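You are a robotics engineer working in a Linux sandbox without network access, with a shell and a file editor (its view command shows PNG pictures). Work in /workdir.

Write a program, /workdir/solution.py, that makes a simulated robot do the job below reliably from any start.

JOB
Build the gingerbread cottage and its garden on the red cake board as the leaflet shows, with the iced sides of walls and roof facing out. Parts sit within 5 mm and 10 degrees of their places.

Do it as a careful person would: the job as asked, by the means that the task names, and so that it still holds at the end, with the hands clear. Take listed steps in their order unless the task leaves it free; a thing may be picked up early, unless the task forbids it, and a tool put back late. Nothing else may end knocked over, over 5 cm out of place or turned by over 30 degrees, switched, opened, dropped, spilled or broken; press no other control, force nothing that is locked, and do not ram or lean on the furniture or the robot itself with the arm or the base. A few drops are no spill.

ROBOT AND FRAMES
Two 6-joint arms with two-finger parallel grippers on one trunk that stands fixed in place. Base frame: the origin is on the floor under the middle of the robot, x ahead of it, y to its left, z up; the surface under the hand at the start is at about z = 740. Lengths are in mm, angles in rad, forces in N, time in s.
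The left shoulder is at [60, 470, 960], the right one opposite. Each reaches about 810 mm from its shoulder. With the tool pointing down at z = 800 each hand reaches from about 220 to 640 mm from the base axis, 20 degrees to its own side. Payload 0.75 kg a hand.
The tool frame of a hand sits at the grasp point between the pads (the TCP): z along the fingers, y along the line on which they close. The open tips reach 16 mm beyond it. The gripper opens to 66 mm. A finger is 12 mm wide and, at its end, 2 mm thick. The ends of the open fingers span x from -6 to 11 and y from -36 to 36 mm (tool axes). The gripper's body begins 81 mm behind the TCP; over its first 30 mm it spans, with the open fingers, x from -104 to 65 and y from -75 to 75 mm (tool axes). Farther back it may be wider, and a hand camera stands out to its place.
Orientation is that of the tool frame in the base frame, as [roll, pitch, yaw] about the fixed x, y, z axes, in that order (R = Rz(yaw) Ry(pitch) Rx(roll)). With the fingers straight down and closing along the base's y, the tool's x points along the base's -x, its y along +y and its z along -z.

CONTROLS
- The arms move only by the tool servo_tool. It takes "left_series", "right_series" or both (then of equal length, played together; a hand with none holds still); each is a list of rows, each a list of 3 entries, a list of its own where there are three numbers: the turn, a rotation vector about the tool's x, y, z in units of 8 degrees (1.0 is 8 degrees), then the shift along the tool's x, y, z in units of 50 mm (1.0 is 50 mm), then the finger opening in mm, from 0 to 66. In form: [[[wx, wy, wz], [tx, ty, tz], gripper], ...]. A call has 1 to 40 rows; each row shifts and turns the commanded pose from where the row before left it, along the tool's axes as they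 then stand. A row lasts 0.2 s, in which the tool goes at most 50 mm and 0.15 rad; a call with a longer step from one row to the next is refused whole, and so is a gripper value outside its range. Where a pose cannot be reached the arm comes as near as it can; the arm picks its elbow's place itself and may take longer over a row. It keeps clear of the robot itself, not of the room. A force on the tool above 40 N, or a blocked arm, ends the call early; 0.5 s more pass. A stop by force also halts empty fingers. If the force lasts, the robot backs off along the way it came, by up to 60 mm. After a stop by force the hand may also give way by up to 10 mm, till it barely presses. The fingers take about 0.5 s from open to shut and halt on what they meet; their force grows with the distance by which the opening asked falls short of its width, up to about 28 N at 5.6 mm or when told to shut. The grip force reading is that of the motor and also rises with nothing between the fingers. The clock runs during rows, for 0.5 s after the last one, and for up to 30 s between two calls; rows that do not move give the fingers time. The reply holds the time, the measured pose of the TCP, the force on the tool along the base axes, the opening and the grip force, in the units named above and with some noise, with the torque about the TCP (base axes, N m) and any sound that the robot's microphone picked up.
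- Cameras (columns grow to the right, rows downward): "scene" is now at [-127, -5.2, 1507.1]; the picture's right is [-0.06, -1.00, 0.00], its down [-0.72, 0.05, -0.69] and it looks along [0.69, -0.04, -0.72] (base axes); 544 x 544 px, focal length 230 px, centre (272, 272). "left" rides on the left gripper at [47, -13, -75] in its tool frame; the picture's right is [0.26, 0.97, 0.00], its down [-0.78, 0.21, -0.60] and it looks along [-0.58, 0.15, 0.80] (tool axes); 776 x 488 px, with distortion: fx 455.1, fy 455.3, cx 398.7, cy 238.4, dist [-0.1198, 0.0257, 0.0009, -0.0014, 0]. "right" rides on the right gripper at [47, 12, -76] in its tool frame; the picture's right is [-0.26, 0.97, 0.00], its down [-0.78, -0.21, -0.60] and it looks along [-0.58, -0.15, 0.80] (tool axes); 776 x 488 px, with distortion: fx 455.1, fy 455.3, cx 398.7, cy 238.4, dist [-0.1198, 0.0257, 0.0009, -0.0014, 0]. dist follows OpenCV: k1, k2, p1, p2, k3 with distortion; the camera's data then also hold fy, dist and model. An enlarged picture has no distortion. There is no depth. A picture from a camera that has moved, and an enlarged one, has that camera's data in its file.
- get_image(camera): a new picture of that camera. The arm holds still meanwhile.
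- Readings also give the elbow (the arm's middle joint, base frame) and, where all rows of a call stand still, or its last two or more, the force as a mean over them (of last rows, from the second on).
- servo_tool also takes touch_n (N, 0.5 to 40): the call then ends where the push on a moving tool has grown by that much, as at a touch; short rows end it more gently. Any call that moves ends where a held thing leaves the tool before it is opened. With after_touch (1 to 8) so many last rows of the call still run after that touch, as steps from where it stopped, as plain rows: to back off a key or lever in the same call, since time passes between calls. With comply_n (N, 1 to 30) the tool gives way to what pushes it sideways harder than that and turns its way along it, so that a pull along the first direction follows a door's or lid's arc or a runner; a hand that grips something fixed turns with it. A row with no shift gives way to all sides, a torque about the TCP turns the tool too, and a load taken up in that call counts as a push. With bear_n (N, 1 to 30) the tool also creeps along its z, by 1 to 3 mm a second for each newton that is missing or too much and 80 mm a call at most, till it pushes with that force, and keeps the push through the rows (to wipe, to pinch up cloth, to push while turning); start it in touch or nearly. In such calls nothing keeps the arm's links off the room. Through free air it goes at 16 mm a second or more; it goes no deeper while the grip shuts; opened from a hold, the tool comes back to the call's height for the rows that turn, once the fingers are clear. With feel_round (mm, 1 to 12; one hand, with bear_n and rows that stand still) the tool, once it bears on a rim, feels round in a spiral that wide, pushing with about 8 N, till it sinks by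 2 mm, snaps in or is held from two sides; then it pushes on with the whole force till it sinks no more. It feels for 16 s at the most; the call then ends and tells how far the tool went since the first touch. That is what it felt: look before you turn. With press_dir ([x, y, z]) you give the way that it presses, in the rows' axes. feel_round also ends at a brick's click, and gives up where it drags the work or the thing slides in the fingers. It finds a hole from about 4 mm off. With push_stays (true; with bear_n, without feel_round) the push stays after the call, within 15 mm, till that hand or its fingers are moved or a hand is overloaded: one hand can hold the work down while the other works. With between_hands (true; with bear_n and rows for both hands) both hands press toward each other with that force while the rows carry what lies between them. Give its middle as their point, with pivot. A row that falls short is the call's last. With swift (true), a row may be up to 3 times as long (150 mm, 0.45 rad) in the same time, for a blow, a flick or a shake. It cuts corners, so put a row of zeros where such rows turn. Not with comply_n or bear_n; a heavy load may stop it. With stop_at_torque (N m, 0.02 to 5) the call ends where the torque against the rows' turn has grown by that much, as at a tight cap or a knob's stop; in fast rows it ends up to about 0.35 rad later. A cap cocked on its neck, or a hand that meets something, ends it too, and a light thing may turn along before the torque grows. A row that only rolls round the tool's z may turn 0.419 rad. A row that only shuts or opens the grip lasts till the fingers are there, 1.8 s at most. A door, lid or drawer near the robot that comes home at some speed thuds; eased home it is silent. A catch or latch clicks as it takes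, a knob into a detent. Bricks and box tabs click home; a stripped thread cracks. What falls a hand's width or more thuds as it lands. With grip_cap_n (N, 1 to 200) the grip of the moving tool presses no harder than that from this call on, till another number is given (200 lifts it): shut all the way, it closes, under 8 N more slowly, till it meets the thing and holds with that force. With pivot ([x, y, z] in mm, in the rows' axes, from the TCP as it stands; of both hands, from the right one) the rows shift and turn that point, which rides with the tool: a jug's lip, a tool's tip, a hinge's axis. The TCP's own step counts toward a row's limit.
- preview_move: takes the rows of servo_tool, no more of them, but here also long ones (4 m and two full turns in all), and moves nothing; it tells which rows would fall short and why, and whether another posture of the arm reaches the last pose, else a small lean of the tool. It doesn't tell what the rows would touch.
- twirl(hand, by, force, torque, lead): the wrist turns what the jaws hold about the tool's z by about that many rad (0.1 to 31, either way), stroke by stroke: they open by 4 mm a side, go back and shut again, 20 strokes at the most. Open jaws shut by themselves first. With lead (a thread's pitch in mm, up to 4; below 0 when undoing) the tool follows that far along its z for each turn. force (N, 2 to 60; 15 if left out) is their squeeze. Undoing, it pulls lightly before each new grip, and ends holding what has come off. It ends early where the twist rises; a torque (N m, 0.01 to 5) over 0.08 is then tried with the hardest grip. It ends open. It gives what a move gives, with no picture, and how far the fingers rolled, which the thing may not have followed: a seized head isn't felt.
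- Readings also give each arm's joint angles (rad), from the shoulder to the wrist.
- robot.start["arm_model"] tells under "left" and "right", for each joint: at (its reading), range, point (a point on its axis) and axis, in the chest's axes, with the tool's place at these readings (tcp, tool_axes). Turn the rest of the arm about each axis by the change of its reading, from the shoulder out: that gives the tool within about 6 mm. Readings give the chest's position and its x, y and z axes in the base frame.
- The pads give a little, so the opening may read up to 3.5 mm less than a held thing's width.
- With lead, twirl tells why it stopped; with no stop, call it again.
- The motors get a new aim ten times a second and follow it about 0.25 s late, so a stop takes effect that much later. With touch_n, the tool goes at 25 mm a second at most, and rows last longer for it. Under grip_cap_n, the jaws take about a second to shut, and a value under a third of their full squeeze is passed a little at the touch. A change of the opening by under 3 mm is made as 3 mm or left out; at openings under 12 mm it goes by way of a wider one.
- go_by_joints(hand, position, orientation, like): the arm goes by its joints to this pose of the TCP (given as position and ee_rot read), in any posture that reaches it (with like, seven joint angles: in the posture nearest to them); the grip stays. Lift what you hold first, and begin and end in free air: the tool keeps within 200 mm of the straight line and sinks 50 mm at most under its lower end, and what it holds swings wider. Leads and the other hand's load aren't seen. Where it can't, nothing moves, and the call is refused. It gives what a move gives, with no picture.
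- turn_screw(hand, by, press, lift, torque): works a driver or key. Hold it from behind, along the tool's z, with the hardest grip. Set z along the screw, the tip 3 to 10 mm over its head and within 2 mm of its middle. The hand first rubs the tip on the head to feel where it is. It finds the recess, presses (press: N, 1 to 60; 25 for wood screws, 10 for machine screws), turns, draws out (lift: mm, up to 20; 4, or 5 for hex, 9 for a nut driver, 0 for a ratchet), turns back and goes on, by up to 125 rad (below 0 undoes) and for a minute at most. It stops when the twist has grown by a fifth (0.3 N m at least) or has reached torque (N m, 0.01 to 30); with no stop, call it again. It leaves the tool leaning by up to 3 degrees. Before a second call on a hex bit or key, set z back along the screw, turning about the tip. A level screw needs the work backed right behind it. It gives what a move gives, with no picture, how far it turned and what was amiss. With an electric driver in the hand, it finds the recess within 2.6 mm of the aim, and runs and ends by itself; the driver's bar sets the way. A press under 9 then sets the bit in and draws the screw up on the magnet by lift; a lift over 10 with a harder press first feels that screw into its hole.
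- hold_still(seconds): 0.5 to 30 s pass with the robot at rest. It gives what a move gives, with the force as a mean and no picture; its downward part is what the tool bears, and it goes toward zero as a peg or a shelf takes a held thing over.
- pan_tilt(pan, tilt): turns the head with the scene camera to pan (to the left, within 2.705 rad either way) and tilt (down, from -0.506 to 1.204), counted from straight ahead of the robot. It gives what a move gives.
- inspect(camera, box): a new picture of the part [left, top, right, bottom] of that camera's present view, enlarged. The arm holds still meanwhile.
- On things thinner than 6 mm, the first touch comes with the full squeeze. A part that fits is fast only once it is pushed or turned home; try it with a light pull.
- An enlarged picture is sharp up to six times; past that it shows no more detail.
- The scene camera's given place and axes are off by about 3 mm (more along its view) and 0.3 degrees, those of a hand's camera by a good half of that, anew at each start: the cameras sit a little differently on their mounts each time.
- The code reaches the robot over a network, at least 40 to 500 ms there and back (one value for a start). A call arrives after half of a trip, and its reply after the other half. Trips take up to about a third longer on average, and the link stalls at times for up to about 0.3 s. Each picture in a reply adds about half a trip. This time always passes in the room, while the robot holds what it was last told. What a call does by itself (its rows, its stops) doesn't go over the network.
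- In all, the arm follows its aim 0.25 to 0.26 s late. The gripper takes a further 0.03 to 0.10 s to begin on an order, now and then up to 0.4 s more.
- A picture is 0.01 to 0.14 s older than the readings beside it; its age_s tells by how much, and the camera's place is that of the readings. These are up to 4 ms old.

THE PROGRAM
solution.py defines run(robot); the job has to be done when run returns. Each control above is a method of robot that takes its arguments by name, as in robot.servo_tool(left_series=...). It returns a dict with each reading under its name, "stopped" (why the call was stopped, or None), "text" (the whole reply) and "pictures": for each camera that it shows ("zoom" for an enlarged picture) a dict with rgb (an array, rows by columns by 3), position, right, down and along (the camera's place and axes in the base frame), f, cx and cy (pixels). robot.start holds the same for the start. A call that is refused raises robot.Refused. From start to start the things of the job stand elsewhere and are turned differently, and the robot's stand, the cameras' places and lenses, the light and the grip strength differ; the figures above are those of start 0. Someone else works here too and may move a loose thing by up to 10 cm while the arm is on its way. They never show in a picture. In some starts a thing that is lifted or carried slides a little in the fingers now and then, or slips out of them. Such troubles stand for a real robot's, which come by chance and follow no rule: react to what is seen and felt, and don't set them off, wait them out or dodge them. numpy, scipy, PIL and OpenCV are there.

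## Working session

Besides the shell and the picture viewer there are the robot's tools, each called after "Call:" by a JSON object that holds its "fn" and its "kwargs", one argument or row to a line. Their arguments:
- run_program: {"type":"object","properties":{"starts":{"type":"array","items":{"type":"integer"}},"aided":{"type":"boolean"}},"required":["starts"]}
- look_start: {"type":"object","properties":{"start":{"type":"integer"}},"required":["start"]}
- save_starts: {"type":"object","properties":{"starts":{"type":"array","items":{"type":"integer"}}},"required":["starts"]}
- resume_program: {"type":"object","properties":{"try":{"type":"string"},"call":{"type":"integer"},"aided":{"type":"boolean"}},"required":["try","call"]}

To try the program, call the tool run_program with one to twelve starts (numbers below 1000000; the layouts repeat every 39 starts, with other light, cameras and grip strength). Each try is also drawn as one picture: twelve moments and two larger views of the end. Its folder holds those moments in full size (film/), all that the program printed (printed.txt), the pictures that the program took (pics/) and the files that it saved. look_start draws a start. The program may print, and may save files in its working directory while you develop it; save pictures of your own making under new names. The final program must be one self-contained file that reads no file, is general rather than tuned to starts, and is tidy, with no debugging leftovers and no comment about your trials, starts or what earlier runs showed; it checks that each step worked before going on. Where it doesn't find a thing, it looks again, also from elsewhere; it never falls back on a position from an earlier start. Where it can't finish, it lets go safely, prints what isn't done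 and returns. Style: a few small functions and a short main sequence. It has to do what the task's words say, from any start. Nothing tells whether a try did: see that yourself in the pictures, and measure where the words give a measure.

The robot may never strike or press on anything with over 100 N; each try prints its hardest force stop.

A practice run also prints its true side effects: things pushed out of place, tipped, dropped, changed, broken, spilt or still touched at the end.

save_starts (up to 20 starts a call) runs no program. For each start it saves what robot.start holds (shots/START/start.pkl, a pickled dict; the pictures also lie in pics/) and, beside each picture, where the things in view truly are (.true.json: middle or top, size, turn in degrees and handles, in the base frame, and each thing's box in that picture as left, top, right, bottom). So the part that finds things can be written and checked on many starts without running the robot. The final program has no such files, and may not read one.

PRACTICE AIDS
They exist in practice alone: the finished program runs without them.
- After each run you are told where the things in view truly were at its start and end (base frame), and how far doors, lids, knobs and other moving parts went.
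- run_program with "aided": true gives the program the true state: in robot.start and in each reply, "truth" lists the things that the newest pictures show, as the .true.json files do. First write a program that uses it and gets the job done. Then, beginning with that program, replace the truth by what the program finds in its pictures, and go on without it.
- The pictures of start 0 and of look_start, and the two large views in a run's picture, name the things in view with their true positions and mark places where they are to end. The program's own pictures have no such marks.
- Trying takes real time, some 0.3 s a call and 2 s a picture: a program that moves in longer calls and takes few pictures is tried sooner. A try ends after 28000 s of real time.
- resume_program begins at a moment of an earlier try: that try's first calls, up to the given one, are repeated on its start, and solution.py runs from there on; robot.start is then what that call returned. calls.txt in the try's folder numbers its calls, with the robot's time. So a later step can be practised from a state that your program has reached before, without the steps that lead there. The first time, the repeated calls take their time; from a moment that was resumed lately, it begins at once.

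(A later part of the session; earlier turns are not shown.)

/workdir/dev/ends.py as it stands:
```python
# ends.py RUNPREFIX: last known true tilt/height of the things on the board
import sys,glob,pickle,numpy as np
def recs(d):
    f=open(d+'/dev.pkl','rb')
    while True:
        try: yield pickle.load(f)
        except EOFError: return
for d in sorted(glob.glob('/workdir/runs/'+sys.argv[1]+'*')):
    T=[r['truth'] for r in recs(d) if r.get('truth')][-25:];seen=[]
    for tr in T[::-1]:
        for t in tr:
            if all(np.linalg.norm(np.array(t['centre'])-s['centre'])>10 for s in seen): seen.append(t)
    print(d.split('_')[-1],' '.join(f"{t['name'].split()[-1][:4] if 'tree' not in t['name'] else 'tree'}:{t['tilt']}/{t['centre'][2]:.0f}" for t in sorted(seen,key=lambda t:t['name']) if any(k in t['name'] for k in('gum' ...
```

```bash
cd /workdir; cat tmp/load.txt; for d in runs/022_*; do echo "${d:14}: $(grep -E '=====|drag board' $d/dev.log | sed -E 's/.*===== ([0-9]+) [a-z ]+ ([0-9]+)s.*/\1:\2/; s/.*drag board/D/' | tr '\n' ' ')"; done; python dev/ends.py 022 | sed 's/[a-z]*:0\/[0-9]* *//g'| cut -c1-200;  grep -E "plan|SETBACK|identify|shut|=====|!!|relaxed|set_down" runs/022_start60/dev.log | awk '/===== 6/{p=1} p' | cut -c1-170 | head -20; grep -E "identify chim" runs/022_start60/dev.log | head -2 | cut -c1-170
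```

```text
 06:27:18 up 10:47,  0 users,  load average: 0.11, 0.54, 0.78
 06:29:18 up 10:49,  0 users,  load average: 1.03, 0.64, 0.78
 06:31:18 up 10:51,  0 users,  load average: 3.73, 1.54, 1.08
 06:33:18 up 10:53,  0 users,  load average: 7.80, 3.59, 1.87
 06:35:18 up 10:55,  0 users,  load average: 5.67, 4.21, 2.32
 06:37:18 up 10:57,  0 users,  load average: 5.12, 4.45, 2.64
40: D 0:77 1:483 2:114 3:167 4:204 5:83 
45: D 0:110 1:204 2:94 3:180 4:187 5:98 6:137 7:252 8:134 9:91 10:88 11:93 12:127 13:186 14:94 15:101 16:81 D 17:84 18:87 
47: D 0:96 1:122 2:96 3:119 4:152 5:128 6:94 7:99 8:137 9:161 10:90 11:138 12:148 13:98 14:99 15:89 16:86 D D D D 17:74 18:144 
49: D 0:64 1:111 2:81 3:99 4:110 5:64 6:80 7:101 8:112 9:124 10:86 11:89 12:184 13:181 14:70 15:94 16:67 D D D 17:428 18:74 
53: D D 0:114 1:106 2:92 3:160 4:157 5:123 6:122 7:100 8:154 9:128 10:80 11:167 12:231 13:84 14:98 15:100 16:123 D D 8:71 9:76 D D 8:59 D D 9:67 D 17:101 18:106 
60: 0:62 1:96 2:73 3:103 4:115 5:58 6:76 
65: D 0:59 1:87 2:74 3:89 4:99 5:92 6:70 7:86 8:105 9:97 10:55 11:148 12:63 13:66 14:66 15:159 16:103 D D 8:58 9:55 D D 17:66 18:63 4:8 
71: D 0:76 1:96 2:84 3:147 4:94 5:120 6:169 7:104 8:120 9:130 10:73 11:352 
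72: D 0:128 1:210 2:87 3:378 4:167 5:73 6:138 7:148 8:123 9:96 10:72 11:105 12:120 13:94 14:87 15:94 16:206 D 17:98 18:76 
73: 11:178 15:212 D 0:75 1:127 2:89 3:204 4:222 5:66 6:100 7:88 8:157 9:88 10:84 11:239 12:78 13:96 14:85 15:83 16:103 D 17:86 18:101 
75: 0:82 1:139 2:76 3:142 4:198 5:83 6:94 7:292 8:122 9:84 10:76 11:143 12:88 13:93 14:72 15:70 16:138 17:74 18:88 
77: 0:75 1:102 2:64 3:92 4:90 5:55 6:83 7:90 8:101 9:113 10:76 11:161 12:82 13:67 14:81 15:117 16:156 17:80 18:59 
start40 loll:82/6 loll:100/754 tree:8/788 
start45 loll:5/783 
start47 loll:4/783 loll:4/783 
start49 gumd:1/808 loll:4/783 
start53 loll:4/783 
start60 gumd:92/749 loll:81/759 loll:81/759 
start65 loll:4/783 loll:4/783 
start71 loll:81/759 loll:1/783 
start72 loll:3/783 
start73 
start75 
start77 
[450 785s] ===== 6 roof panel 76s [-0.3 -0.9 -0.8  0.4 -0.3  0.1]
[457 803s] plan chimney left cost 0.0 pad [ 0.  0. 20.] w 31   cpu 1.5
[470 825s]    shut left 27.0
[472 829s] SETBACK pick_up the fingers missed the chimney
[472 829s] SETBACK the fingers missed the chimney
[480 844s] identify chimney True at [378.2 436.6 771.7] tilt 1 on rack cpu 11.3 est-true [ 0.2 -8.4  0.7] tilt 0 gingerbread chimney
[480 844s] plan chimney left cost 0.0 pad [ 0.  0. 20.] w 31   cpu 1.6
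[495 883s]    shut left 26.8
[497 887s] SETBACK pick_up the fingers missed the chimney
[497 887s] SETBACK the fingers missed the chimney
[505 899s] identify chimney True at [379.4 437.1 771.6] tilt 1 on rack cpu 8.3 est-true [ 0.4 -7.9  0.6] tilt 0 gingerbread chimney
[505 899s] plan chimney left cost 0.0 pad [ 0.  0. 20.] w 31   cpu 1.4
[523 934s]    shut left 26.8
[525 939s] SETBACK pick_up the fingers missed the chimney
[525 939s] SETBACK the fingers missed the chimney
[533 955s] identify chimney True at [380.  436.  771.6] tilt 1 on rack cpu 7.5 est-true [ 1.  -9.   0.6] tilt 0 gingerbread chimney
[533 955s] plan chimney left cost 0.0 pad [ 0.  0. 20.] w 31   cpu 1.3
[551 990s]    shut left 26.8
[553 994s] SETBACK pick_up the fingers missed the chimney
[553 994s] SETBACK the fingers missed the chimney
[29 42s] identify chimney True at [379.4 438.2 771.7] tilt 1 on rack cpu 8.8 est-true [ 0.4 -8.8  0.7] tilt 0 gingerbread chimney
[480 844s] identify chimney True at [378.2 436.6 771.7] tilt 1 on rack cpu 11.3 est-true [ 0.2 -8.4  0.7] tilt 0 gingerbread chimney
```

```bash
cd /workdir; cat > dev/shuts.py <<'EOF'
import re,glob,sys,collections
D=collections.defaultdict(list)
for d in sorted(sum([glob.glob(f'runs/{p}_*') for p in sys.argv[1:]],[])):
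    w=None
    for l in open(d+'/dev.log'):
        m=re.search(r'plan (.*?) (left|right) cost .* w ([\d.]+)',l)
        if m: w=(m[1].split()[-1],float(m[3]))
        if '] drag' in l or 'TRIAL' in l: w=None
        m=re.search(r'shut \w+ ([\d.]+)',l)
        if m and w: D[w].append(float(m[1]))
for k,v in sorted(D.items()):
    v=sorted(v);print(k,len(v),v[:14],'...',v[len(v)//2],'...',v[-6:])
EOF
python dev/shuts.py 020 021 022; grep -E "plan|SETBACK|identify|shut|=====|!!|relaxed|set_down" runs/022_start71/dev.log | awk '/===== 10/{p=1} p' | cut -c1-170 | head -32
```

```text
('chimney', 25.0) 22 [21.7, 21.8, 21.8, 21.8, 22.1, 22.2, 22.3, 22.3, 22.3, 22.3, 22.4, 22.4, 22.4, 22.5] ... 22.4 ... [23.4, 27.4, 28.4, 28.7, 29.4, 30.0]
('chimney', 31.0) 28 [21.8, 23.2, 23.4, 23.4, 23.6, 23.8, 24.8, 26.5, 26.5, 26.5, 26.8, 26.8, 26.8, 26.8] ... 26.8 ... [27.6, 27.7, 27.7, 27.7, 27.8, 29.1]
('door', 6.0) 34 [5.0, 5.0, 5.0, 5.0, 5.0, 5.0, 5.0, 5.0, 5.0, 5.1, 5.1, 5.1, 5.1, 5.1] ... 5.1 ... [5.2, 5.2, 5.2, 5.3, 5.3, 5.3]
('fence', 6.0) 69 [3.5, 3.8, 3.8, 4.0, 4.0, 4.0, 4.0, 4.0, 4.1, 4.1, 4.1, 4.1, 4.1, 4.2] ... 4.6 ... [5.0, 5.0, 5.0, 5.1, 5.1, 5.1]
('gable', 6.0) 71 [3.2, 3.4, 3.5, 3.5, 3.6, 3.6, 3.7, 3.7, 3.7, 3.7, 3.8, 3.9, 4.0, 4.0] ... 4.4 ... [5.1, 5.1, 5.1, 5.1, 5.2, 5.3]
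('gumdrop', 17.5) 159 [0.0, 14.5, 14.7, 14.7, 14.7, 14.8, 14.8, 14.8, 14.8, 14.8, 14.8, 14.8, 14.8, 14.9] ... 15.2 ... [15.6, 15.6, 15.8, 15.8, 16.5, 18.4]
('lollipop', 5.0) 8 [3.8, 4.0, 4.0, 4.4, 4.4, 4.4, 4.6, 4.8] ... 4.4 ... [4.0, 4.4, 4.4, 4.4, 4.6, 4.8]
('lollipop', 21.0) 99 [0.0, 0.0, 0.0, 15.5, 15.5, 15.6, 15.6, 15.6, 15.6, 15.7, 15.7, 15.7, 15.8, 15.8] ... 18.8 ... [19.2, 19.2, 19.2, 19.2, 19.2, 19.3]
('panel', 6.0) 61 [3.2, 3.4, 3.5, 3.5, 3.6, 3.6, 3.7, 3.8, 3.8, 3.8, 3.9, 4.0, 4.0, 4.1] ... 4.5 ... [4.9, 5.0, 5.0, 5.0, 5.1, 14.8]
('panel', 15.5) 5 [0.0, 0.0, 0.0, 0.0, 15.2] ... 0.0 ... [0.0, 0.0, 0.0, 0.0, 15.2]
('tree', 6.0) 154 [3.8, 4.0, 4.0, 4.0, 4.0, 4.1, 4.1, 4.1, 4.1, 4.1, 4.1, 4.1, 4.2, 4.2] ... 4.8 ... [5.3, 5.3, 5.3, 5.3, 5.3, 5.3]
('wall', 6.0) 65 [3.1, 3.1, 3.1, 3.4, 3.5, 3.6, 3.7, 3.7, 3.7, 3.7, 3.8, 3.8, 3.8, 3.8] ... 4.3 ... [4.8, 4.8, 4.9, 5.0, 5.0, 5.0]
('wall', 16.3) 2 [4.0, 14.5] ... 14.5 ... [4.0, 14.5]
[919 1563s] ===== 10 tree 73s [ 0.2 -0.7 -1.   0.1 -0.2  0.1]
[920 1563s] plan lollipop right cost 1.1 pad [ 0.  -0.  52.5] w 21   cpu 3.1
[941 1600s]    shut right 18.7
[944 1603s] plan lollipop right cost 0.5 pad [ 0.9  0.3 50.1] w 21   cpu 0.0
[1035 1707s] SETBACK ease_in the lollipop has caught on its way in
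[1035 1707s] SETBACK the lollipop has caught on its way in
[1039 1712s] identify lollipop True at [396.3 105.4 830.7] tilt 2 on pinch cpu 6.4 est-true [-5.7  0.4 -0.3] tilt 2 lollipop
[1039 1712s] plan lollipop right cost 0.1 pad [ 0.2  0.9 50. ] w 21  STOPOVER [ 519.  -307.4  751.9] [ 0. -0.  1.] cpu 15.8
[1074 1788s] plan lollipop right cost 0.5 pad [ 0.   0.  52.5] w 21   cpu 5.6
[1092 1826s]    shut right 19.1
[1095 1828s] plan lollipop right cost 0.0 pad [ 1.   0.3 53.1] w 21   cpu 0.0
[1162 1916s] ===== 11 lollipop 352s [-0.9 -0.1 -0.6  0.2  0.5  4.9]
[1163 1916s] plan lollipop right cost 1.5 pad [ 0.  0. 33.] w 5  STOPOVER [ 377.8 -273.9  755.2] [ 0.9 -0.4  0.2] cpu 15.8
[1177 1957s]    shut right 3.8
[1180 1960s] plan lollipop right cost 0.3 pad [ 1.1  0.1 32.8] w 5  STOPOVER [ 377.7 -273.9  755.2] [ 0.9 -0.4  0.2] cpu 16.9
[1220 2036s] identify lollipop True at [ 406.8 -288.9  759.8] tilt 82 on tray cpu 4.8 est-true [-7.2 -0.9  0.8] tilt 81 lollipop
[1220 2036s] plan lollipop right cost 0.6 pad [ 0.   0.  52.5] w 21   cpu 3.3
[1248 2079s]    shut right 15.6
[1250 2084s] SETBACK pick_up the fingers missed the lollipop
[1250 2084s] SETBACK the fingers missed the lollipop
[1258 2097s] identify lollipop True at [ 406.1 -290.2  759.7] tilt 82 on tray cpu 4.5 est-true [-6.9 -0.2  0.7] tilt 81 lollipop
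[1258 2097s] plan lollipop right cost 0.7 pad [ 0.   0.  52.5] w 21   cpu 3.2
[1287 2143s]    shut right 15.5
[1289 2147s] SETBACK pick_up the fingers missed the lollipop
[1289 2147s] SETBACK the fingers missed the lollipop
[1297 2159s] identify lollipop True at [ 406.2 -289.6  759.7] tilt 82 on tray cpu 4.6 est-true [-6.8 -0.6  0.7] tilt 81 lollipop
[1297 2159s] plan lollipop right cost 0.7 pad [ 0.   0.  52.5] w 21   cpu 3.3
[1322 2201s]    shut right 15.7
[1324 2206s] SETBACK pick_up the fingers missed the lollipop
[1324 2206s] SETBACK the fingers missed the lollipop
[1332 2220s] identify lollipop True at [ 405.7 -289.7  759.4] tilt 81 on tray cpu 4.5 est-true [-7.3 -0.7  0.4] tilt 81 lollipop
[1332 2220s] plan lollipop right cost 0.6 pad [ 0.   0.  52.5] w 21   cpu 3.0
```

```bash
cd /workdir; ls; ls runs | tail -20; wc -l src/*.py; cat dev/params.json; cat dev/sub.py
```

```text
dev
pics
runs
shots
solution.py
src
start0
tmp
021_start24
021_start25
021_start26
021_start29
021_start3
021_start30
021_start34
021_start9
022_start40
022_start45
022_start47
022_start49
022_start53
022_start60
022_start65
022_start71
022_start72
022_start73
022_start75
022_start77
  127 src/a_geometry.py
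  298 src/b_shapes.py
  413 src/c_vision.py
  179 src/d_hand.py
  281 src/e_plan.py
  327 src/f_bench.py
  339 src/g_skills.py
 1964 total
{"bar_w": 5.4, "bar_b": 2.05, "eave": 55.52, "house": 45.84, "doorx": -23.52, "doory": -18.97, "tx0": 85.96, "ty": 107.96, "tx1": 15.76, "ly": 95.21, "lx": -46.33, "fy": 97.09, "fx": -102.68, "rx0": -61.58, "rx1": -103.62, "ry": 30.07, "slots_y": -18.94, "ttx": 69.62, "tcy": 49.95, "tcy2": -30.2, "tcx": -0.23, "trx": -124.6, "try": 24.93, "try0": 0.21, "fi6": 4.73, "fi7": 19.07, "fz1": -51.16, "fx1": -26.93, "fx2": 26.91, "fi4": 4.63, "fi5": 22.13, "fz2": -43.43, "fx3": -24.71, "fx4": 28.19, "fz3": -32.39, "fx5": -21.08, "fx6": 20.01, "fi2": 4.23, "fi3": 19.53, "fz4": 16.8, "fx7": -1.9, "fx8": 7.83, "fi0": 0, "fi1": 1.6, "rail_l": 73.23, "play": 1.07, "rail_h": 8.9, "bar_d": 2.51, "stop_l": 12.74, "stop_s": 131.48, "stop_h": 8.97, "bl": 248.9, "bw": 279.42, "door_h": 11.23, "lap": 5.84, "trw": 8.97, "tree_h": 11.96, "fence_h": 11.33, "c0": 9.61, "c1": 7.89, "c2": 3.45, "c_h": 16.28, "r0": 13.93, "r1": 12.88, "r2": 9.77, "r3": 10.0, "r_h": 5.35, "hw": 6.1, "hb": 2.07, "h0": 12.33, "h1": 20.02, "h2": 12.85, "rox": 0.63, "rl": 318.8, "rw": 227.3, "h3": 12.82, "h4": 5.24, "toy0": -0.33, "tl": 297.99, "tw": 229.13, "h5": 12.54, "h6": 12.44, "tc0": 7.97, "tc1": 6.7, "tc_h": 16.32, "tr_0": 12.94, "tr_1": 9.49, "tr_h": 4.19, "wslot": 31.97, "slot_w": 3.66, "wwx": 18.87, "wwz": 34.62, "wwh": 10.97, "ice_w": 1.12, "ice_h": 0.62, "notchx": 7.85, "notchz": 86.07, "holew": 4.54, "hole0": 37.93, "hole1": 57.44, "scz": 14.12, "scd": 16.2, "scr": 7.98, "tab0": 51.39, "tab1": 35.95, "tabh": 10.1, "dw3": 43.73, "dw1": 8.51, "dw2": 39.82, "dw0": 29.81, "gslot": 33.92, "rwz": 78.72, "rwr": 11.03, "archr": 16.99, "archz": 31.29, "gwz": 34.52, "gwh": 14.06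, "do0": 30.25, "do1": 8.76, "do2": 37.92, "doz": 28.17, "dor": 6.2, "chx": 15.1, "chy": 12.32, "chz": 11.06, "chtop": 33.92, "tox": 3.43, "toy": 6.0, "toz": -1.13, "tr0": 16.56, "tr1": 10.48, "tr2": 36.79, "tr3": 17.64, "tr4": 5.69, "tr5": 54.83, "tr6": 10.57, "ga0": 21.78, "ga1": 40.98, "ga3": 6.17, "ga2": 58.44, "fe0": 27.95, "fe1": 21.78, "fe2": 14.42, "fe3": 31.91, "ballz": 52.5, "ballr": 10.8, "stick": 2.5, "gd0": 8.87, "gd1": 8.82, "gd2": 8.62, "gd3": 6.74, "gd4": 3.0, "bar_r": 1.5, "roy": 3.57, "gx5": -19.67, "gx6": 18.58, "gy2": 5.31, "gy3": 22.82, "gz0": 17.15, "gx7": -1.02, "gx8": 8.82, "gy0": -0.13, "gy1": 1.73, "ra": 15.06, "rb": 27.88, "rc": -51.66, "rd": 27.54, "re": -45.2, "rf": 24.69, "rg": -40.66, "rh": 19.86, "ri": -33.97, "rj": 26.07, "rk": 6.78, "b1": 5.1}def sub(f,a,b):
    import glob
    f=glob.glob('/workdir/src/'+f+'*.py')[0];s=open(f).read();assert s.count(a)==1,(f,s.count(a),a);open(f,'w').write(s.replace(a,b))
def between(f,a,b,new):
    import glob
    f=glob.glob('/workdir/src/'+f+'*.py')[0];s=open(f).read();assert s.count(a)==1,(f,a);i=s.index(a);j=s.index(b,i) if b else len(s);open(f,'w').write(s[:i]+new+s[j:])
```

```bash
cd /workdir; cat src/g_skills.py
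```

```text
# ---------------------------------------------------------------- skills

IN_REACH = 445
Gait = namedtuple('Gait', 'stride pace lift')
DRAWING, CARRYING, CREEPING = Gait(18, 5, -1.5), Gait(22, 5, 9), Gait(150, 2, 0)


def foot(part, site):
    """The points of a part that go into a site first."""
    heights = part.shape.cloud @ site.way_out
    return thinned(part.shape.cloud[heights < heights.min() + 5], 6)


def misfit(part, site):
    """How high each point of a part's foot is over its seat, and how far the foot is off its way in."""
    points = foot(part, site)
    offsets = apply(inv(upright_seat(part, site)) @ part.pose, points) - points
    heights = offsets @ site.way_out
    return heights, norm(offsets - np.outer(heights, site.way_out), axis=1).max()


def upright_seat(part, site, height=0):
    """The pose at this height over a seat; a round part keeps its turn about its own axis."""
    seat = site.seat(height)
    return frame(seat[:3, 2], part.pose[:3, 0], seat[:3, 3]) if part.is_round else seat


def tool_over(site, part, hand, height):
    return upright_seat(part, site, height) @ inv(part.pose) @ hand.pose


def is_seated(bench, part, site):
    if not part.parent or bench.holder(part):
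        return False
    if part.is_round:
        heights, aside = misfit(part, site)
        return heights.max() < 3.2 and aside < 4 and part.pose[2, 2] > 0.98
    middle = shift(*part.shape.middle)
    distances, degrees = gap(site.pose @ part.turns @ middle, part.pose @ middle)
    return distances.min() < 4.2 and degrees.min() < 6.5


def see(bench, part, hands, leeway=None):
    if bench.look(part, hands, leeway) < DOUBTFUL:
        raise Setback(f'the {part.name} is not where it was thought to be')


def approach(bench, part, hold, onlookers):
    """Brings open fingers from their standoff round a part by sight."""
    hand, play = hold.hand, min((hold.opening - hold.width) / 4, 2)
    sag, planned = hand.sag, part.points
    for back in (22, *((14, 12) if play < 2 else ()), 0, 0, 0):
        see(bench, part, [hand, *onlookers])
        distance, degrees = gap(hand.pose @ shift(*PAD), part.pose @ hold.tool @ shift(*PAD))
        is_blocked = hand.pressing(sag) > 11.5
        if distance < (4.5 if is_blocked else play) and degrees < 4:
            return
        if is_blocked and distance < 10 or not onlookers and part.strayed(planned) > 7:
            raise Setback(f'the {part.name} does not lie as it was thought to')
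        hand.home_in(part.pose @ hold.tool @ shift(z=-back))


def close_on(bench, part, hold, onlookers=()):
    """Goes to a part and shuts the fingers on it; backs away where that fails."""
    hand = hold.hand
    hand.hold = hold
    hand.grip(hold.opening)
    bench.travel(hand, part.pose @ hold.tool @ shift(z=-STANDOFF))
    standoff = hand.pose
    try:
        approach(bench, part, hold, onlookers)
        hand.grip(0)
        if not hold.width - 4 < hand.opening < hold.width + 3:
            raise Setback(f'the fingers missed the {part.name}')
    except Setback:
        hand.grip(hold.opening)
        hand.steer(standoff)
        raise


def take(bench, part, hold, onlookers=()):
    close_on(bench, part, hold, onlookers)
    hand = hold.hand
    hand.load, hand.pinch.local = part, shift(*PAD)
    part.put(hand.pose @ inv(hold.tool), hand.pinch)


def let_go(hand):
    """Opens the fingers and draws them away."""
    hand.load = None
    hand.grip(hand.hold.opening)
    hand.steer(hand.pose @ shift(z=-STANDOFF))


def pick_up(bench, part, hold):
    lift, part.home = way_out(part), (part.parent, part.local)
    take(bench, part, hold)
    hold.hand.steer(shift(*lift) @ hold.hand.pose)


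def hand_over(bench, part, meeting, hold):
    giver = hold.hand.other
    bench.travel(giver, meeting)
    see(bench, part, [giver])
    take(bench, part, hold, [giver])
    let_go(giver)


def line_up(bench, part, hand, site, hands):
    """Brings a part's foot just over the mouth of a site, and tells whether it is near enough to go on."""
    for above in (12, 6, 4, 4, 4, 4, 4):
        points = apply(inv(hand.pose) @ part.pose, foot(part, site))
        hand.home_in(tool_over(site, part, hand, site.stroke + above), points, site.pose[:3, :3] @ site.way_out)
        see(bench, part, hands)
        heights, aside = misfit(part, site)
        if aside < site.play and heights.mean() < site.stroke + 8:
            break
    return aside < site.play + 2


def dip(bench, part, hand, site, hands):
    """Lines a stick up and dips it into its bore by the shoulder alone, so that it strays only along a known arc."""
    swing = np.eye(6)[1] / 1000
    rise = (tool_pose(hand.side, hand.angles - swing) @ inv(hand.pose) @ part.pose - part.pose)[:3, 3]
    mouth = Site(site.parent, site.local @ shift(z=site.stroke - 1.5), 1.5, unit(rise) @ site.pose[:3, :3], site.play)
    line_up(bench, part, hand, mouth, hands)
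    hand.follow([hand.angles + swing * (misfit(part, mouth)[0].mean() + 4) / norm(rise)], pace=4)
    see(bench, part, hands)
    heights, aside = misfit(part, site)
    return heights.mean() < site.stroke - 1 and aside < 2.5


def lower(bench, part, hand, site, hands):
    """Lowers a part in steps, with a look and a correction at each. Tells whether it got deep enough to settle."""
    (heights, aside), stalls, enough = misfit(part, site), 0, np.clip(0.55 * site.stroke, 2.2 + site.play, 7)
    while (heights.mean() > 2 or heights.max() > min(enough, 4.5)) and stalls < 3 and aside < 4:
        before = heights.mean()
        height = max(before - (6 if stalls else 22), -1)
        hand.steer(tool_over(site, part, hand, height), pace=5)
        see(bench, part, hands)
        heights, aside = misfit(part, site)
        if heights.mean() > min(height + 4, before - 2):
            stalls += 3 if heights.mean() > site.stroke - 1.5 else 1
    return aside < 4 and heights.max() <= enough


def enter(bench, part, hand, site, hands):
    """Gets a held part from over a site down into it, and starts afresh where it catches."""
    sag, step = hand.sag, (bench, part, hand, site, hands)
    for _ in range(3):
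        if (dip if site.play < 0.75 else line_up)(*step) and lower(*step):
            return
        hand.unwind(sag)
    raise Setback(f'the {part.name} has caught on its way in')


def ease_in(bench, part, hand, site):
    """Sets a held part into a site by sight and lets go."""
    bench.travel(hand, site.seat(site.stroke + HOVER) @ inv(part.pose) @ hand.pose)
    hands = bench.watch(part, tool_over(site, part, hand, site.stroke / 2))
    try:
        see(bench, part, hands)
        enter(bench, part, hand, site, hands)
    except Setback:
        hand.steer(tool_over(site, part, hand, site.stroke + HOVER))
        raise
    part.put(part.pose, site.parent)
    let_go(hand)
    see(bench, part, hands, JUST_LET_GO)


def set_down(bench, hand):
    """Lays a held part as low as it will lie on a bare spot of the tray."""
    part, obstacles = hand.load, Obstacles(bench.bodies(hand))
    held, spots = inv(hand.pose) @ part.pose, bench.tray.centre + RANDOM.uniform(-90, 90, (8000, 3))
    tools, load = pose(Rotation.random(len(spots), RANDOM).as_matrix(), spots), apply(held, thinned(part.shape.cloud, 9))
    tools[:, 2, 3] += TABLE + PLATE + 2 - apply(tools, load)[..., 2].min(1)
    costs = hand.strain(tools) + hand.strain(shift(z=LIFT) @ tools) + apply(tools @ held, [part.shape.middle])[:, 0, 2] / 8
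    for tool in tools[np.argsort(costs)[:np.isfinite(costs).sum()]]:
        if obstacles.room(apply(shift(z=6) @ tool, load), 0) > 6 and obstacles.room(*hand.hull(tool, hand.hold.opening)) > 1:
            bench.travel(hand, shift(z=LIFT) @ tool)
            hand.steer(tool, pace=5)
            part.put(part.pose, bench.tray)
            return let_go(hand)


def notice_losses(bench):
    """Fingers that have shut fully have lost their part. It is first looked for where it came from."""
    for hand in bench.hands:
        if hand.load and hand.opening < 1.5:
            if hand.load.rides_on(hand):
                hand.load.parent, hand.load.local = hand.load.home
            hand.load = None
            hand.steer(shift(z=30) @ hand.pose)


def advance(bench, part, site):
    """Takes a part one stage nearer to a site."""
    holder = bench.holder(part)
    plan, site = bench.plan(part, site)
    bench.park(plan.hold.hand.other)
    if not holder:
        return pick_up(bench, part, plan.hold)
    part.put(holder.pose @ inv(plan.hold.tool), holder.pinch)
    return hand_over(bench, part, plan.meeting, plan.taker) if plan.taker else ease_in(bench, part, holder, site)


@contextmanager
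def retrying(bench):
    try:
        yield
    except bench.troubles as trouble:
        print(f'Setback: {trouble}.')


def install(bench, part, site):
    """Works on a part till it is seen to sit in a site. After a setback it looks more closely."""
    setbacks, is_upset = 0, False
    for _ in range(25):
        try:
            notice_losses(bench)
            if is_upset and setbacks % 4 == 0 and bench.holder(part):
                set_down(bench, bench.holder(part))
            bench.find(part, closely=is_upset)
            if is_seated(bench, part, site):
                return
            advance(bench, part, site)
            is_upset = False
        except bench.troubles as trouble:
            print(f'Setback: {trouble}.')
            setbacks, is_upset = setbacks + 1, True
            if setbacks > 10:
                break
    raise Setback(f'the {part.name} could not be set in its place')


def drag(bench, plate, goal, gait):
    """Slides a plate by a handle in strides, and bears its front up or down by the gait's lift meanwhile."""
    hold = bench.handle(plate, goal)
    hand = hold.hand
    bench.park(hand.other)
    close_on(bench, plate, hold)
    start, sag, end = hand.pose, hand.sag, goal @ inv(plate.pose) @ hand.pose
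    try:
        for tool in [start, start, *straight(start, end, int(gap(start, end)[0] / gait.stride) + 2)]:
            hand.steer(shift(z=gait.lift) @ tool, gait.pace)
        hand.steer(end, gait.pace)
        hand.unwind(sag, rows=10)
    finally:
        plate.local = shift(*(hand.pose - start)[:2, 3]) @ plate.local
        let_go(hand)


def clear_way(bench, plate, goal):
    """Puts up the loose parts that a plate would meet on its way to a goal."""
    ways = np.linspace(0, (goal - plate.pose)[:3, 3], 10)
    for part in bench.parts:
        if part.parent is bench.table and bench.lies_on(plate, part.centre - ways, part.shape.radius + 5).any():
            install(bench, part, next(filter(bench.is_free, part.stopovers), part.site))


def slide(bench, plate, x, gait, slack=20):
    """Slides a plate over the table to this distance from the robot, but no farther off than it stood at first."""
    goal = shift(min(x - plate.site.pose[0, 3], 0)) @ plate.site.pose
    for _ in range(6):
        with retrying(bench):
            bench.park(*bench.hands)
            bench.find_plate(plate)
            if gap(plate.pose, goal)[0] < slack:
                return
            clear_way(bench, plate, goal)
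            drag(bench, plate, goal, gait)
    print(f'The {plate.name} would not slide to its place.')


def install_all(bench, parts):
    for part in parts:
        install(bench, part, part.site)


def all_stand(bench, parts):
    for part in parts:
        with retrying(bench):
            bench.find(part)
    return all(is_seated(bench, part, part.site) for part in parts)


def plant(bench, parts, pushes=4):
    """Sets the garden's parts with the board in reach, and eases that back. Where one tips on the way, it begins anew."""
    board = bench.board
    slide(bench, board, IN_REACH, DRAWING, slack=15)
    install_all(bench, parts)
    if not pushes:
        return print('The board stays drawn near, since the garden tips when it is pushed back.')
    slide(bench, board, max(board.pose[0, 3], board.site.pose[0, 3] - 25), CREEPING)
    if not all_stand(bench, parts):
        plant(bench, parts, pushes - 1)


def build(bench):
    """Follows the leaflet. The board is drawn by its front rings, so their gumdrops come when it is back."""
    parts = bench.parts
    all_stand(bench, parts)
    slide(bench, bench.board, IN_REACH, DRAWING, slack=15)
    install_all(bench, parts[:2])
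    slide(bench, bench.rack, IN_REACH, DRAWING)
    install_all(bench, parts[2:8])
    slide(bench, bench.rack, np.inf, CARRYING)
    plant(bench, parts[8:-2])
    install_all(bench, parts[-2:])
    with retrying(bench):
        bench.park(*bench.hands)
    install_all(bench, [part for part in parts if not any(part in other.site.bearers for other in parts)])


def finish(bench):
    """Empties and parks the hands, and tells what isn't done."""
    for hand in bench.hands:
        with suppress(*bench.troubles):
            if hand.load:
                set_down(bench, hand)
        with suppress(*bench.troubles):
            bench.park(hand)
    missing = [part.name for part in bench.parts if not is_seated(bench, part, part.site)]
    print('Not in place: ' + ', '.join(missing) + '.' if missing else 'All parts are in their places.')


def run(robot):
    bench = Bench(robot)
    try:
        bench.survey()
        for hand in bench.hands:
            bench.calibrate(hand)
        build(bench)
    except bench.troubles as trouble:
        print(f'Stopped: {trouble}.')
    finish(bench)
```

```bash
cd /workdir; cat src/e_plan.py
```

```text
# ---------------------------------------------------------------- parts and their grasps

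Hold = namedtuple('Hold', 'hand tool width opening')
Plan = namedtuple('Plan', 'cost hold meeting taker', defaults=(None, None, None))
STANDOFF, LIFT, HOVER = 55, 45, 30
DETOUR = 3
ON_TABLE = np.array([1, 1, 0.01, 0.01, 0.01, 0.35])
RESTING, JUST_LET_GO = np.array([1.5, 1.5, 0.25, 2, 2, 2]), np.array([1.5, 1.5, 2, 4, 4, 2])


class Grasps(namedtuple('Grasps', 'tools widths openings flaws')):
    """Tool poses in a part's frame, with the part's width there, the opening to come with, and a cost."""

    def hold(self, hand, k):
        return Hold(hand, self.tools[k], self.widths[k], self.openings[k])

    def plan(self, hand, costs):
        return Plan(costs.min(), self.hold(hand, costs.argmin()))


def alike_grasps(tools, width, gape, flaws):
    return Grasps(tools, *np.broadcast_arrays(width, width + gape, flaws + np.zeros(len(tools))))


def joined(*grasps):
    return Grasps(*map(np.concatenate, zip(*grasps)))


def pinches(shape, spots, closing, width, flaws=0.0, rolls=(0,), gape=16):
    """Pinches at these spots of a part, from all sides."""
    leans = turn(closing, np.arange(0, 360, 15))[:, None] @ frame(-Z, np.cross(Z, closing)) @ turn(Z, rolls)
    leans = leans.reshape(-1, 4, 4) @ shift(*-PAD)
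    tools = np.concatenate([shift(*spot) @ leans for spot in spots])
    flaws = np.repeat(flaws + norm(np.array(spots) - shape.middle, axis=1) / 80, len(leans))
    x, y, z = abs(apply(inv(tools), thinned(shape.cloud, 4)) - PAD + 90 * Z).transpose(2, 0, 1)
    between = (x < 38 - z / 3) & (z < 96)
    fits = np.where(between, (z > 62) & (y < width / 2 + 1.2), z > 26).all(1)
    return alike_grasps(tools[fits], width, gape, flaws[fits])


def edge_pinches(x, heights, width, gape):
    """Pinches across the edges of a cookie, for when it lies flat."""
    tools = [turn(Z, side) @ shift(across, 2.3 - 5 * np.sin(np.radians(abs(lean))), z) @ turn(X, lean)
             @ frame(Y, up * Z) @ shift(-PAD[0], 0, -16)
             for side, across, z, lean, up in itertools.product((0, 180), {x, -x}, heights, range(-30, 31, 15), (1, -1))]
    return alike_grasps(np.array(tools), width, gape, 5)


def cookie_grasps(shape, *edges):
    spots, inset = insets([loop[:, ::2] for loop in shape.faces[0][0]], 1)
    rings = [thinned(spots[abs(inset - depth) < 0.6], 3 + shape.radius / 5) for depth in (5, 9, 14, 20)]
    return joined(edge_pinches(*edges), *[pinches(shape, np.insert(ring, 1, 0, 1), Y, 6, flaw, rolls=(0, 180))
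                                          for ring, flaw in zip(rings, (1.2, 0.5, 0.15, 0)) if len(ring)])


def chimney_grasps(shape):
    spots = np.array([(0, 0, 20), (0, 0, 25), (6, 0, 24), (-6, 0, 24)])
    return joined(pinches(shape, spots, Y, 25), pinches(shape, spots[:, [1, 0, 2]], X, 31))


def lollipop_grasps(shape):
    ball = [pinches(shape, [52.5 * Z], unit(Y + slant * Z), 21, abs(slant), gape=gape)
            for slant, gape in ((0, 16), (0, 7), (0.4, 12), (-0.4, 12))]
    return joined(*ball, pinches(shape, [24 * Z, 33 * Z], Y, 5, 0.5, gape=11))


def gumdrop_grasps(shape):
    spots, flaws = np.outer([5, 9, 11.5, 14], Z), np.array([0.4, 0, 0.1, 0.6])
    end_on = shift(z=10) @ frame(X, Y) @ turn(Z, [0, 180]) @ shift(*-PAD)
    return joined(pinches(shape, spots, Y, 17.5, flaws), pinches(shape, spots, Y, 17.5, flaws + 0.6, gape=7),
                  alike_grasps(end_on, 20, 14, 1.5))


def handles(places, width):
    """Pinches from above on what stands at these places of a plate."""
    leans = turn(Y, [-20, -10, 0, 10, 20])[:, None] @ turn(Z, [0, 180])
    leans = shift(z=5) @ leans.reshape(-1, 4, 4) @ frame(-Z, X) @ shift(*-PAD)
    tools = np.concatenate([place @ leans for place in places])
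    return alike_grasps(tools, width, 16, 10 * (1 + tools[:, 2, 2]))


class Site(Body):
    """Where a part can be put: the length, direction and play of the way in, and the parts that bear it there."""

    def __init__(self, plate, local, stroke, way_out=Z, play=1.3, bearers=()):
        super().__init__('site', None, plate, local)
        self.stroke, self.way_out, self.play, self.bearers = stroke, way_out, play, bearers

    def seat(self, height=0):
        """The part's pose at this height over its seat, which moves along with the bearers."""
        offsets = [body.centre - apply(body.site.pose, body.shape.middle) for body in self.bearers]
        return shift(*np.mean(offsets or [0 * Z], 0)) @ self.pose @ shift(*height * self.way_out)

    def exit(self):
        """The straight move that takes a part from its seat to well over it."""
        return self.pose[:3, :3] @ self.way_out * (self.stroke + HOVER)


class Part(Body):
    """A part with its site, holders and bare resting poses in which to grasp it anew, and the turns that leave it alike."""

    def __init__(self, name, shape, grasps, site, stopovers=(), rests=(), alike=1, leeway=RESTING):
        super().__init__(name, shape)
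        self.grasps, self.site, self.stopovers, self.rests, self.leeway = grasps, site, stopovers, rests, leeway
        self.turns, self.is_round = turn(Z, np.arange(alike) * 360 / alike), alike > 2

    def hinges(self):
        return pose(self.pose[:3, :3].T, self.shape.middle)


# ---------------------------------------------------------------- planning

class Obstacles:
    def __init__(self, bodies):
        self.tree = cKDTree(np.concatenate([body.points for body in bodies]), 32, balanced_tree=False)

    def room(self, points, margins, most=12):
        """The least room, up to the most that matters, that sets of points have beyond their margins."""
        distances = self.tree.query(points, eps=0.1, distance_upper_bound=most + np.max(margins))[0]
        return (np.minimum(distances, points[..., 2] - TABLE) - margins).min(-1).clip(max=most)


def crowding(room, least):
    return np.where(room > least, 1.5 * (1 - room / 12) ** 2, np.inf)


def access(hand, poses, grasps, way_out, obstacles, least):
    """For each pose of a part and each grasp, the cost of getting the fingers there and of taking the way out."""
    tools = shift(*3 * unit(way_out)) @ poses[:, None] @ grasps.tools
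    costs = np.max([hand.strain(t) for t in (tools, tools @ shift(z=-STANDOFF), shift(*way_out) @ tools)], 0)
    rooms = np.full((2,) + costs.shape, 12.0)
    stations = [(0, tools, grasps.widths), (0, tools, grasps.openings),
                (1, tools @ shift(z=-25), grasps.openings), (1, shift(*20 * unit(way_out)) @ tools, grasps.widths)]
    for share in (slice(0, 24), slice(24, None, 9), slice(25, None, 2)):
        for k, station, openings in stations:
            live = np.nonzero(np.isfinite(costs) & (rooms.min(0) > least))
            room = obstacles.room(*hand.hull(station[live], openings[live[1]], share))
            rooms[k][live] = np.minimum(rooms[k][live], room)
    return costs + crowding(rooms, least).mean(0) + grasps.flaws


def favoured(costs, count):
    """Draws indices, those with low costs most often."""
    odds = np.exp((costs.min() - costs) / 0.5)
    return RANDOM.choice(len(costs), count, p=odds / odds.sum())


def cheapest(plans):
    return min(plans, key=lambda plan: plan.cost)


def way_out(part):
    """The straight move that frees a part from where it is."""
    return part.site.exit() if norm((part.pose - part.site.pose)[:3, 3]) < part.site.stroke + 5 else LIFT * Z


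class Planner:
    """Finds the holds by which a part gets to a site. Cookies may change hands on the way; sweets are too small."""

    def __init__(self, part, hands, obstacles, meeting, least):
        self.part, self.hands, self.obstacles, self.meeting, self.least = part, hands, obstacles, meeting, least
        self.at = cache(lambda site: self.starts(site.seat(), site.exit()))

    def starts(self, where, way_out):
        """Each hand's grasps of the part in a pose, each from its best side and with the cost of holding it so."""
        grasps, turns = self.part.grasps, self.part.turns
        costs = {hand: access(hand, where @ turns, grasps, way_out, self.obstacles, self.least) for hand in self.hands}
        return {hand: grasps._replace(tools=turns[cost.argmin(0)] @ grasps.tools, flaws=cost.min(0))
                for hand, cost in costs.items()}

    def from_rest(self, starts, site):
        return self.best(site, [(hand, grasps, grasps.flaws + self.at(site)[hand].flaws) for hand, grasps in starts.items()])

    def from_hold(self, hand, site):
        """A plan from a hand's present hold. Where it has no hand-over, its tool is turned to suit the seat."""
        tool, width, turns = inv(self.part.pose) @ hand.pose, hand.hold.width, self.part.turns
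        start = alike_grasps(tool[None], width, hand.hold.opening - width, 0)
        costs = access(hand, site.seat() @ turns, start, site.exit(), self.obstacles, self.least - 1.3)
        return self.best(site, [(hand, start._replace(tools=turns[costs.argmin()] @ start.tools), costs.min(0))])

    def onward(self, stop, site, stops):
        """The cost from a stopover to a site, for sweets perhaps by way of one more."""
        def cost(here, there):
            return DETOUR + self.from_rest(self.at(here), there).cost

        return min([cost(stop, site)] + [cost(stop, via) + cost(via, site) for via in stops if self.part.is_round])

    def best(self, site, options):
        plans = [starts.plan(hand, direct) for hand, starts, direct in options]
        for count, (hand, starts, _) in itertools.product((1, 2), options):
            if cheapest(plans).cost > DETOUR * count + starts.flaws.min() + 1 and not self.part.is_round:
                plans.append(self.relay(hand, starts, site, count))
        return cheapest(plans)

    def relay(self, hand, starts, site, count, tries=2500):
        """The best of many random chains of holds with this many hand-overs."""
        grasps, hands, best = self.part.grasps, [hand, hand.other, hand][:count + 1], Plan(np.inf)
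        stages = [starts] + [grasps] * (count - 1) + [self.at(site)[hands[-1]]]
        if not all(np.isfinite(stage.flaws).any() for stage in stages):
            return best
        for k, stage in enumerate(stages):
            picks = favoured(stage.flaws, tries)
            stages[k] = Grasps(*(column[picks] for column in stage))
            stages[k].tools[:] = RANDOM.choice(self.part.turns if k else [np.eye(4)], tries) @ stages[k].tools
        meetings, strains = zip(*[self.meet(hands[k], inv(stages[k].tools) @ stages[k + 1].tools) for k in range(count)])
        costs = DETOUR * count + sum(strains) + sum(stage.flaws for stage in stages)
        for n in np.argsort(costs)[:700]:
            if costs[n] + 0.3 >= best.cost:
                break
            holds = [stage.hold(hand, n) for stage, hand in zip(stages, hands)]
            cost = costs[n] + sum(self.closeness(meetings[k][n], *holds[k:k + 2]) for k in range(count))
            best = cheapest([best, Plan(cost, holds[0], meetings[0][n], holds[1])])
        return best

    def meet(self, giver, offsets):
        """For each offset from the giving to the taking tool, an easy and low pose of the giver, and its cost."""
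        places = self.meeting + RANDOM.uniform((-30, -60, 0), (40, 60, 120), (4000, 3)) + self.part.shape.radius * Z
        pool = pose(Rotation.random(len(places), RANDOM).as_matrix(), places)
        own = giver.strain(pool) + (pool[:, 2, 2] + 0.4).clip(0) + (places[:, 2] - places[:, 2].min()) / 150
        choices = favoured(own, (len(offsets), 30))
        takers = pool[choices] @ offsets[:, None]
        strain = np.maximum(giver.other.strain(takers), giver.other.strain(takers @ shift(z=-STANDOFF)))
        strain += own[choices] + (takers[..., 2, 2] + 0.4).clip(0) + 3 * (offsets[:, None, 2, 2] - 0.2).clip(0)
        return pool[choices[np.arange(len(offsets)), strain.argmin(1)]], strain.min(1)

    def closeness(self, meeting, giver, taker):
        """The cost of two grippers' nearness to each other and to other things, as the one comes and the other goes."""
        where, backing = meeting @ inv(giver.tool), straight(shift(), shift(z=-STANDOFF), 3)
        given, margins = giver.hand.hull(meeting @ backing, (giver.width + giver.opening) / 2)
        taken, _ = taker.hand.hull(where @ taker.tool @ backing, (taker.width + taker.opening) / 2)
        room = self.obstacles.room(apply(where, self.part.shape.cloud[::5]), 12)
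        for hold, still, moving in ((giver, given[0], taken), (taker, taken[0], given)):
            if room > 4:
                solid = np.vstack([still, apply(where @ hold.tool, hold.hand.shape.cloud)])
                distances, _ = cKDTree(solid, balanced_tree=False).query(moving, distance_upper_bound=30)
                room = min(room, (distances - margins).min())
        is_clear = room > 4 and self.obstacles.room(np.vstack([given, taken]), margins + 13).min() > 0
        return crowding(room, 4) if is_clear else np.inf


def sweep(corners):
    """Closely spaced joint angles along a path through these corners."""
    levers = np.array([600, 600, 450, 250, 250, 150])
    return np.concatenate([np.linspace(a, b, int(norm((b - a) * levers) / 15) + 2)[1:]
                           for a, b in zip(corners, corners[1:])])


def route(hand, goal, obstacles):
    """A path to these true joint angles that keeps the gripper, the forearm and the load clear."""
    points, margins = hand.hull(np.eye(4), hand.opening)
    if hand.load:
        load = apply(inv(hand.pose) @ hand.load.pose, thinned(hand.load.shape.cloud, 7))
        points, margins = np.vstack([points, load]), np.append(margins, np.full(len(load), 2))
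    bone = np.outer(np.linspace(0, FOREARM, 9), Z)
    margins = np.append(margins, np.full(len(bone), 30))

    def room(angles, among=obstacles):
        _, fore, tool = links(hand.side, angles)
        return among.room(np.vstack([apply(tool, points), apply(fore, bone)]), margins, 26)

    def escape(angles):
        """Short steps away from the other hand, till there is room."""
        trials = joints_for(hand.side, pose(position=15 * unit(RANDOM.normal(size=(40, 3)))) @ tool_pose(hand.side, angles))
        best = max([angles, *trials[np.isfinite(trials).all(1)]], key=lambda trial: room(trial, other_hand))
        return [angles] + (escape(best) if min(room(best, other_hand) - 1, 20) > room(angles, other_hand) else [])

    start, at_start, at_goal = hand.angles, room(hand.angles), room(goal)
    other_hand = Obstacles(hand.other.pieces())
    ends = escape(start), escape(goal)
    for attempt in range(400):
        leaving, coming = ends if attempt % 2 == 0 or attempt < 60 else ([start], [goal])
        lifts = RANDOM.uniform(0, min(0.05 * attempt, 0.7), (2, 1)) * np.eye(6)[1]
        vias = [leaving[-1], coming[-1]] - lifts + RANDOM.normal(size=(2, 6)) * (attempt > 12) * RANDOM.uniform(0, 0.3)
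        path = sweep([*leaving, *vias.clip(np.minimum(LOWEST, goal), np.maximum(HIGHEST, goal)), *coming[::-1]])
        steps = np.arange(len(path))
        need = np.minimum(at_start - 4 + 2 * steps, at_goal - 4 + 2 * steps[::-1]).clip(max=25 - attempt / 30)
        if all(room(path[k]) >= need[k] for k in RANDOM.permutation(steps)):
            return path
    raise Setback(f'no free way for the {hand.side} arm')
```

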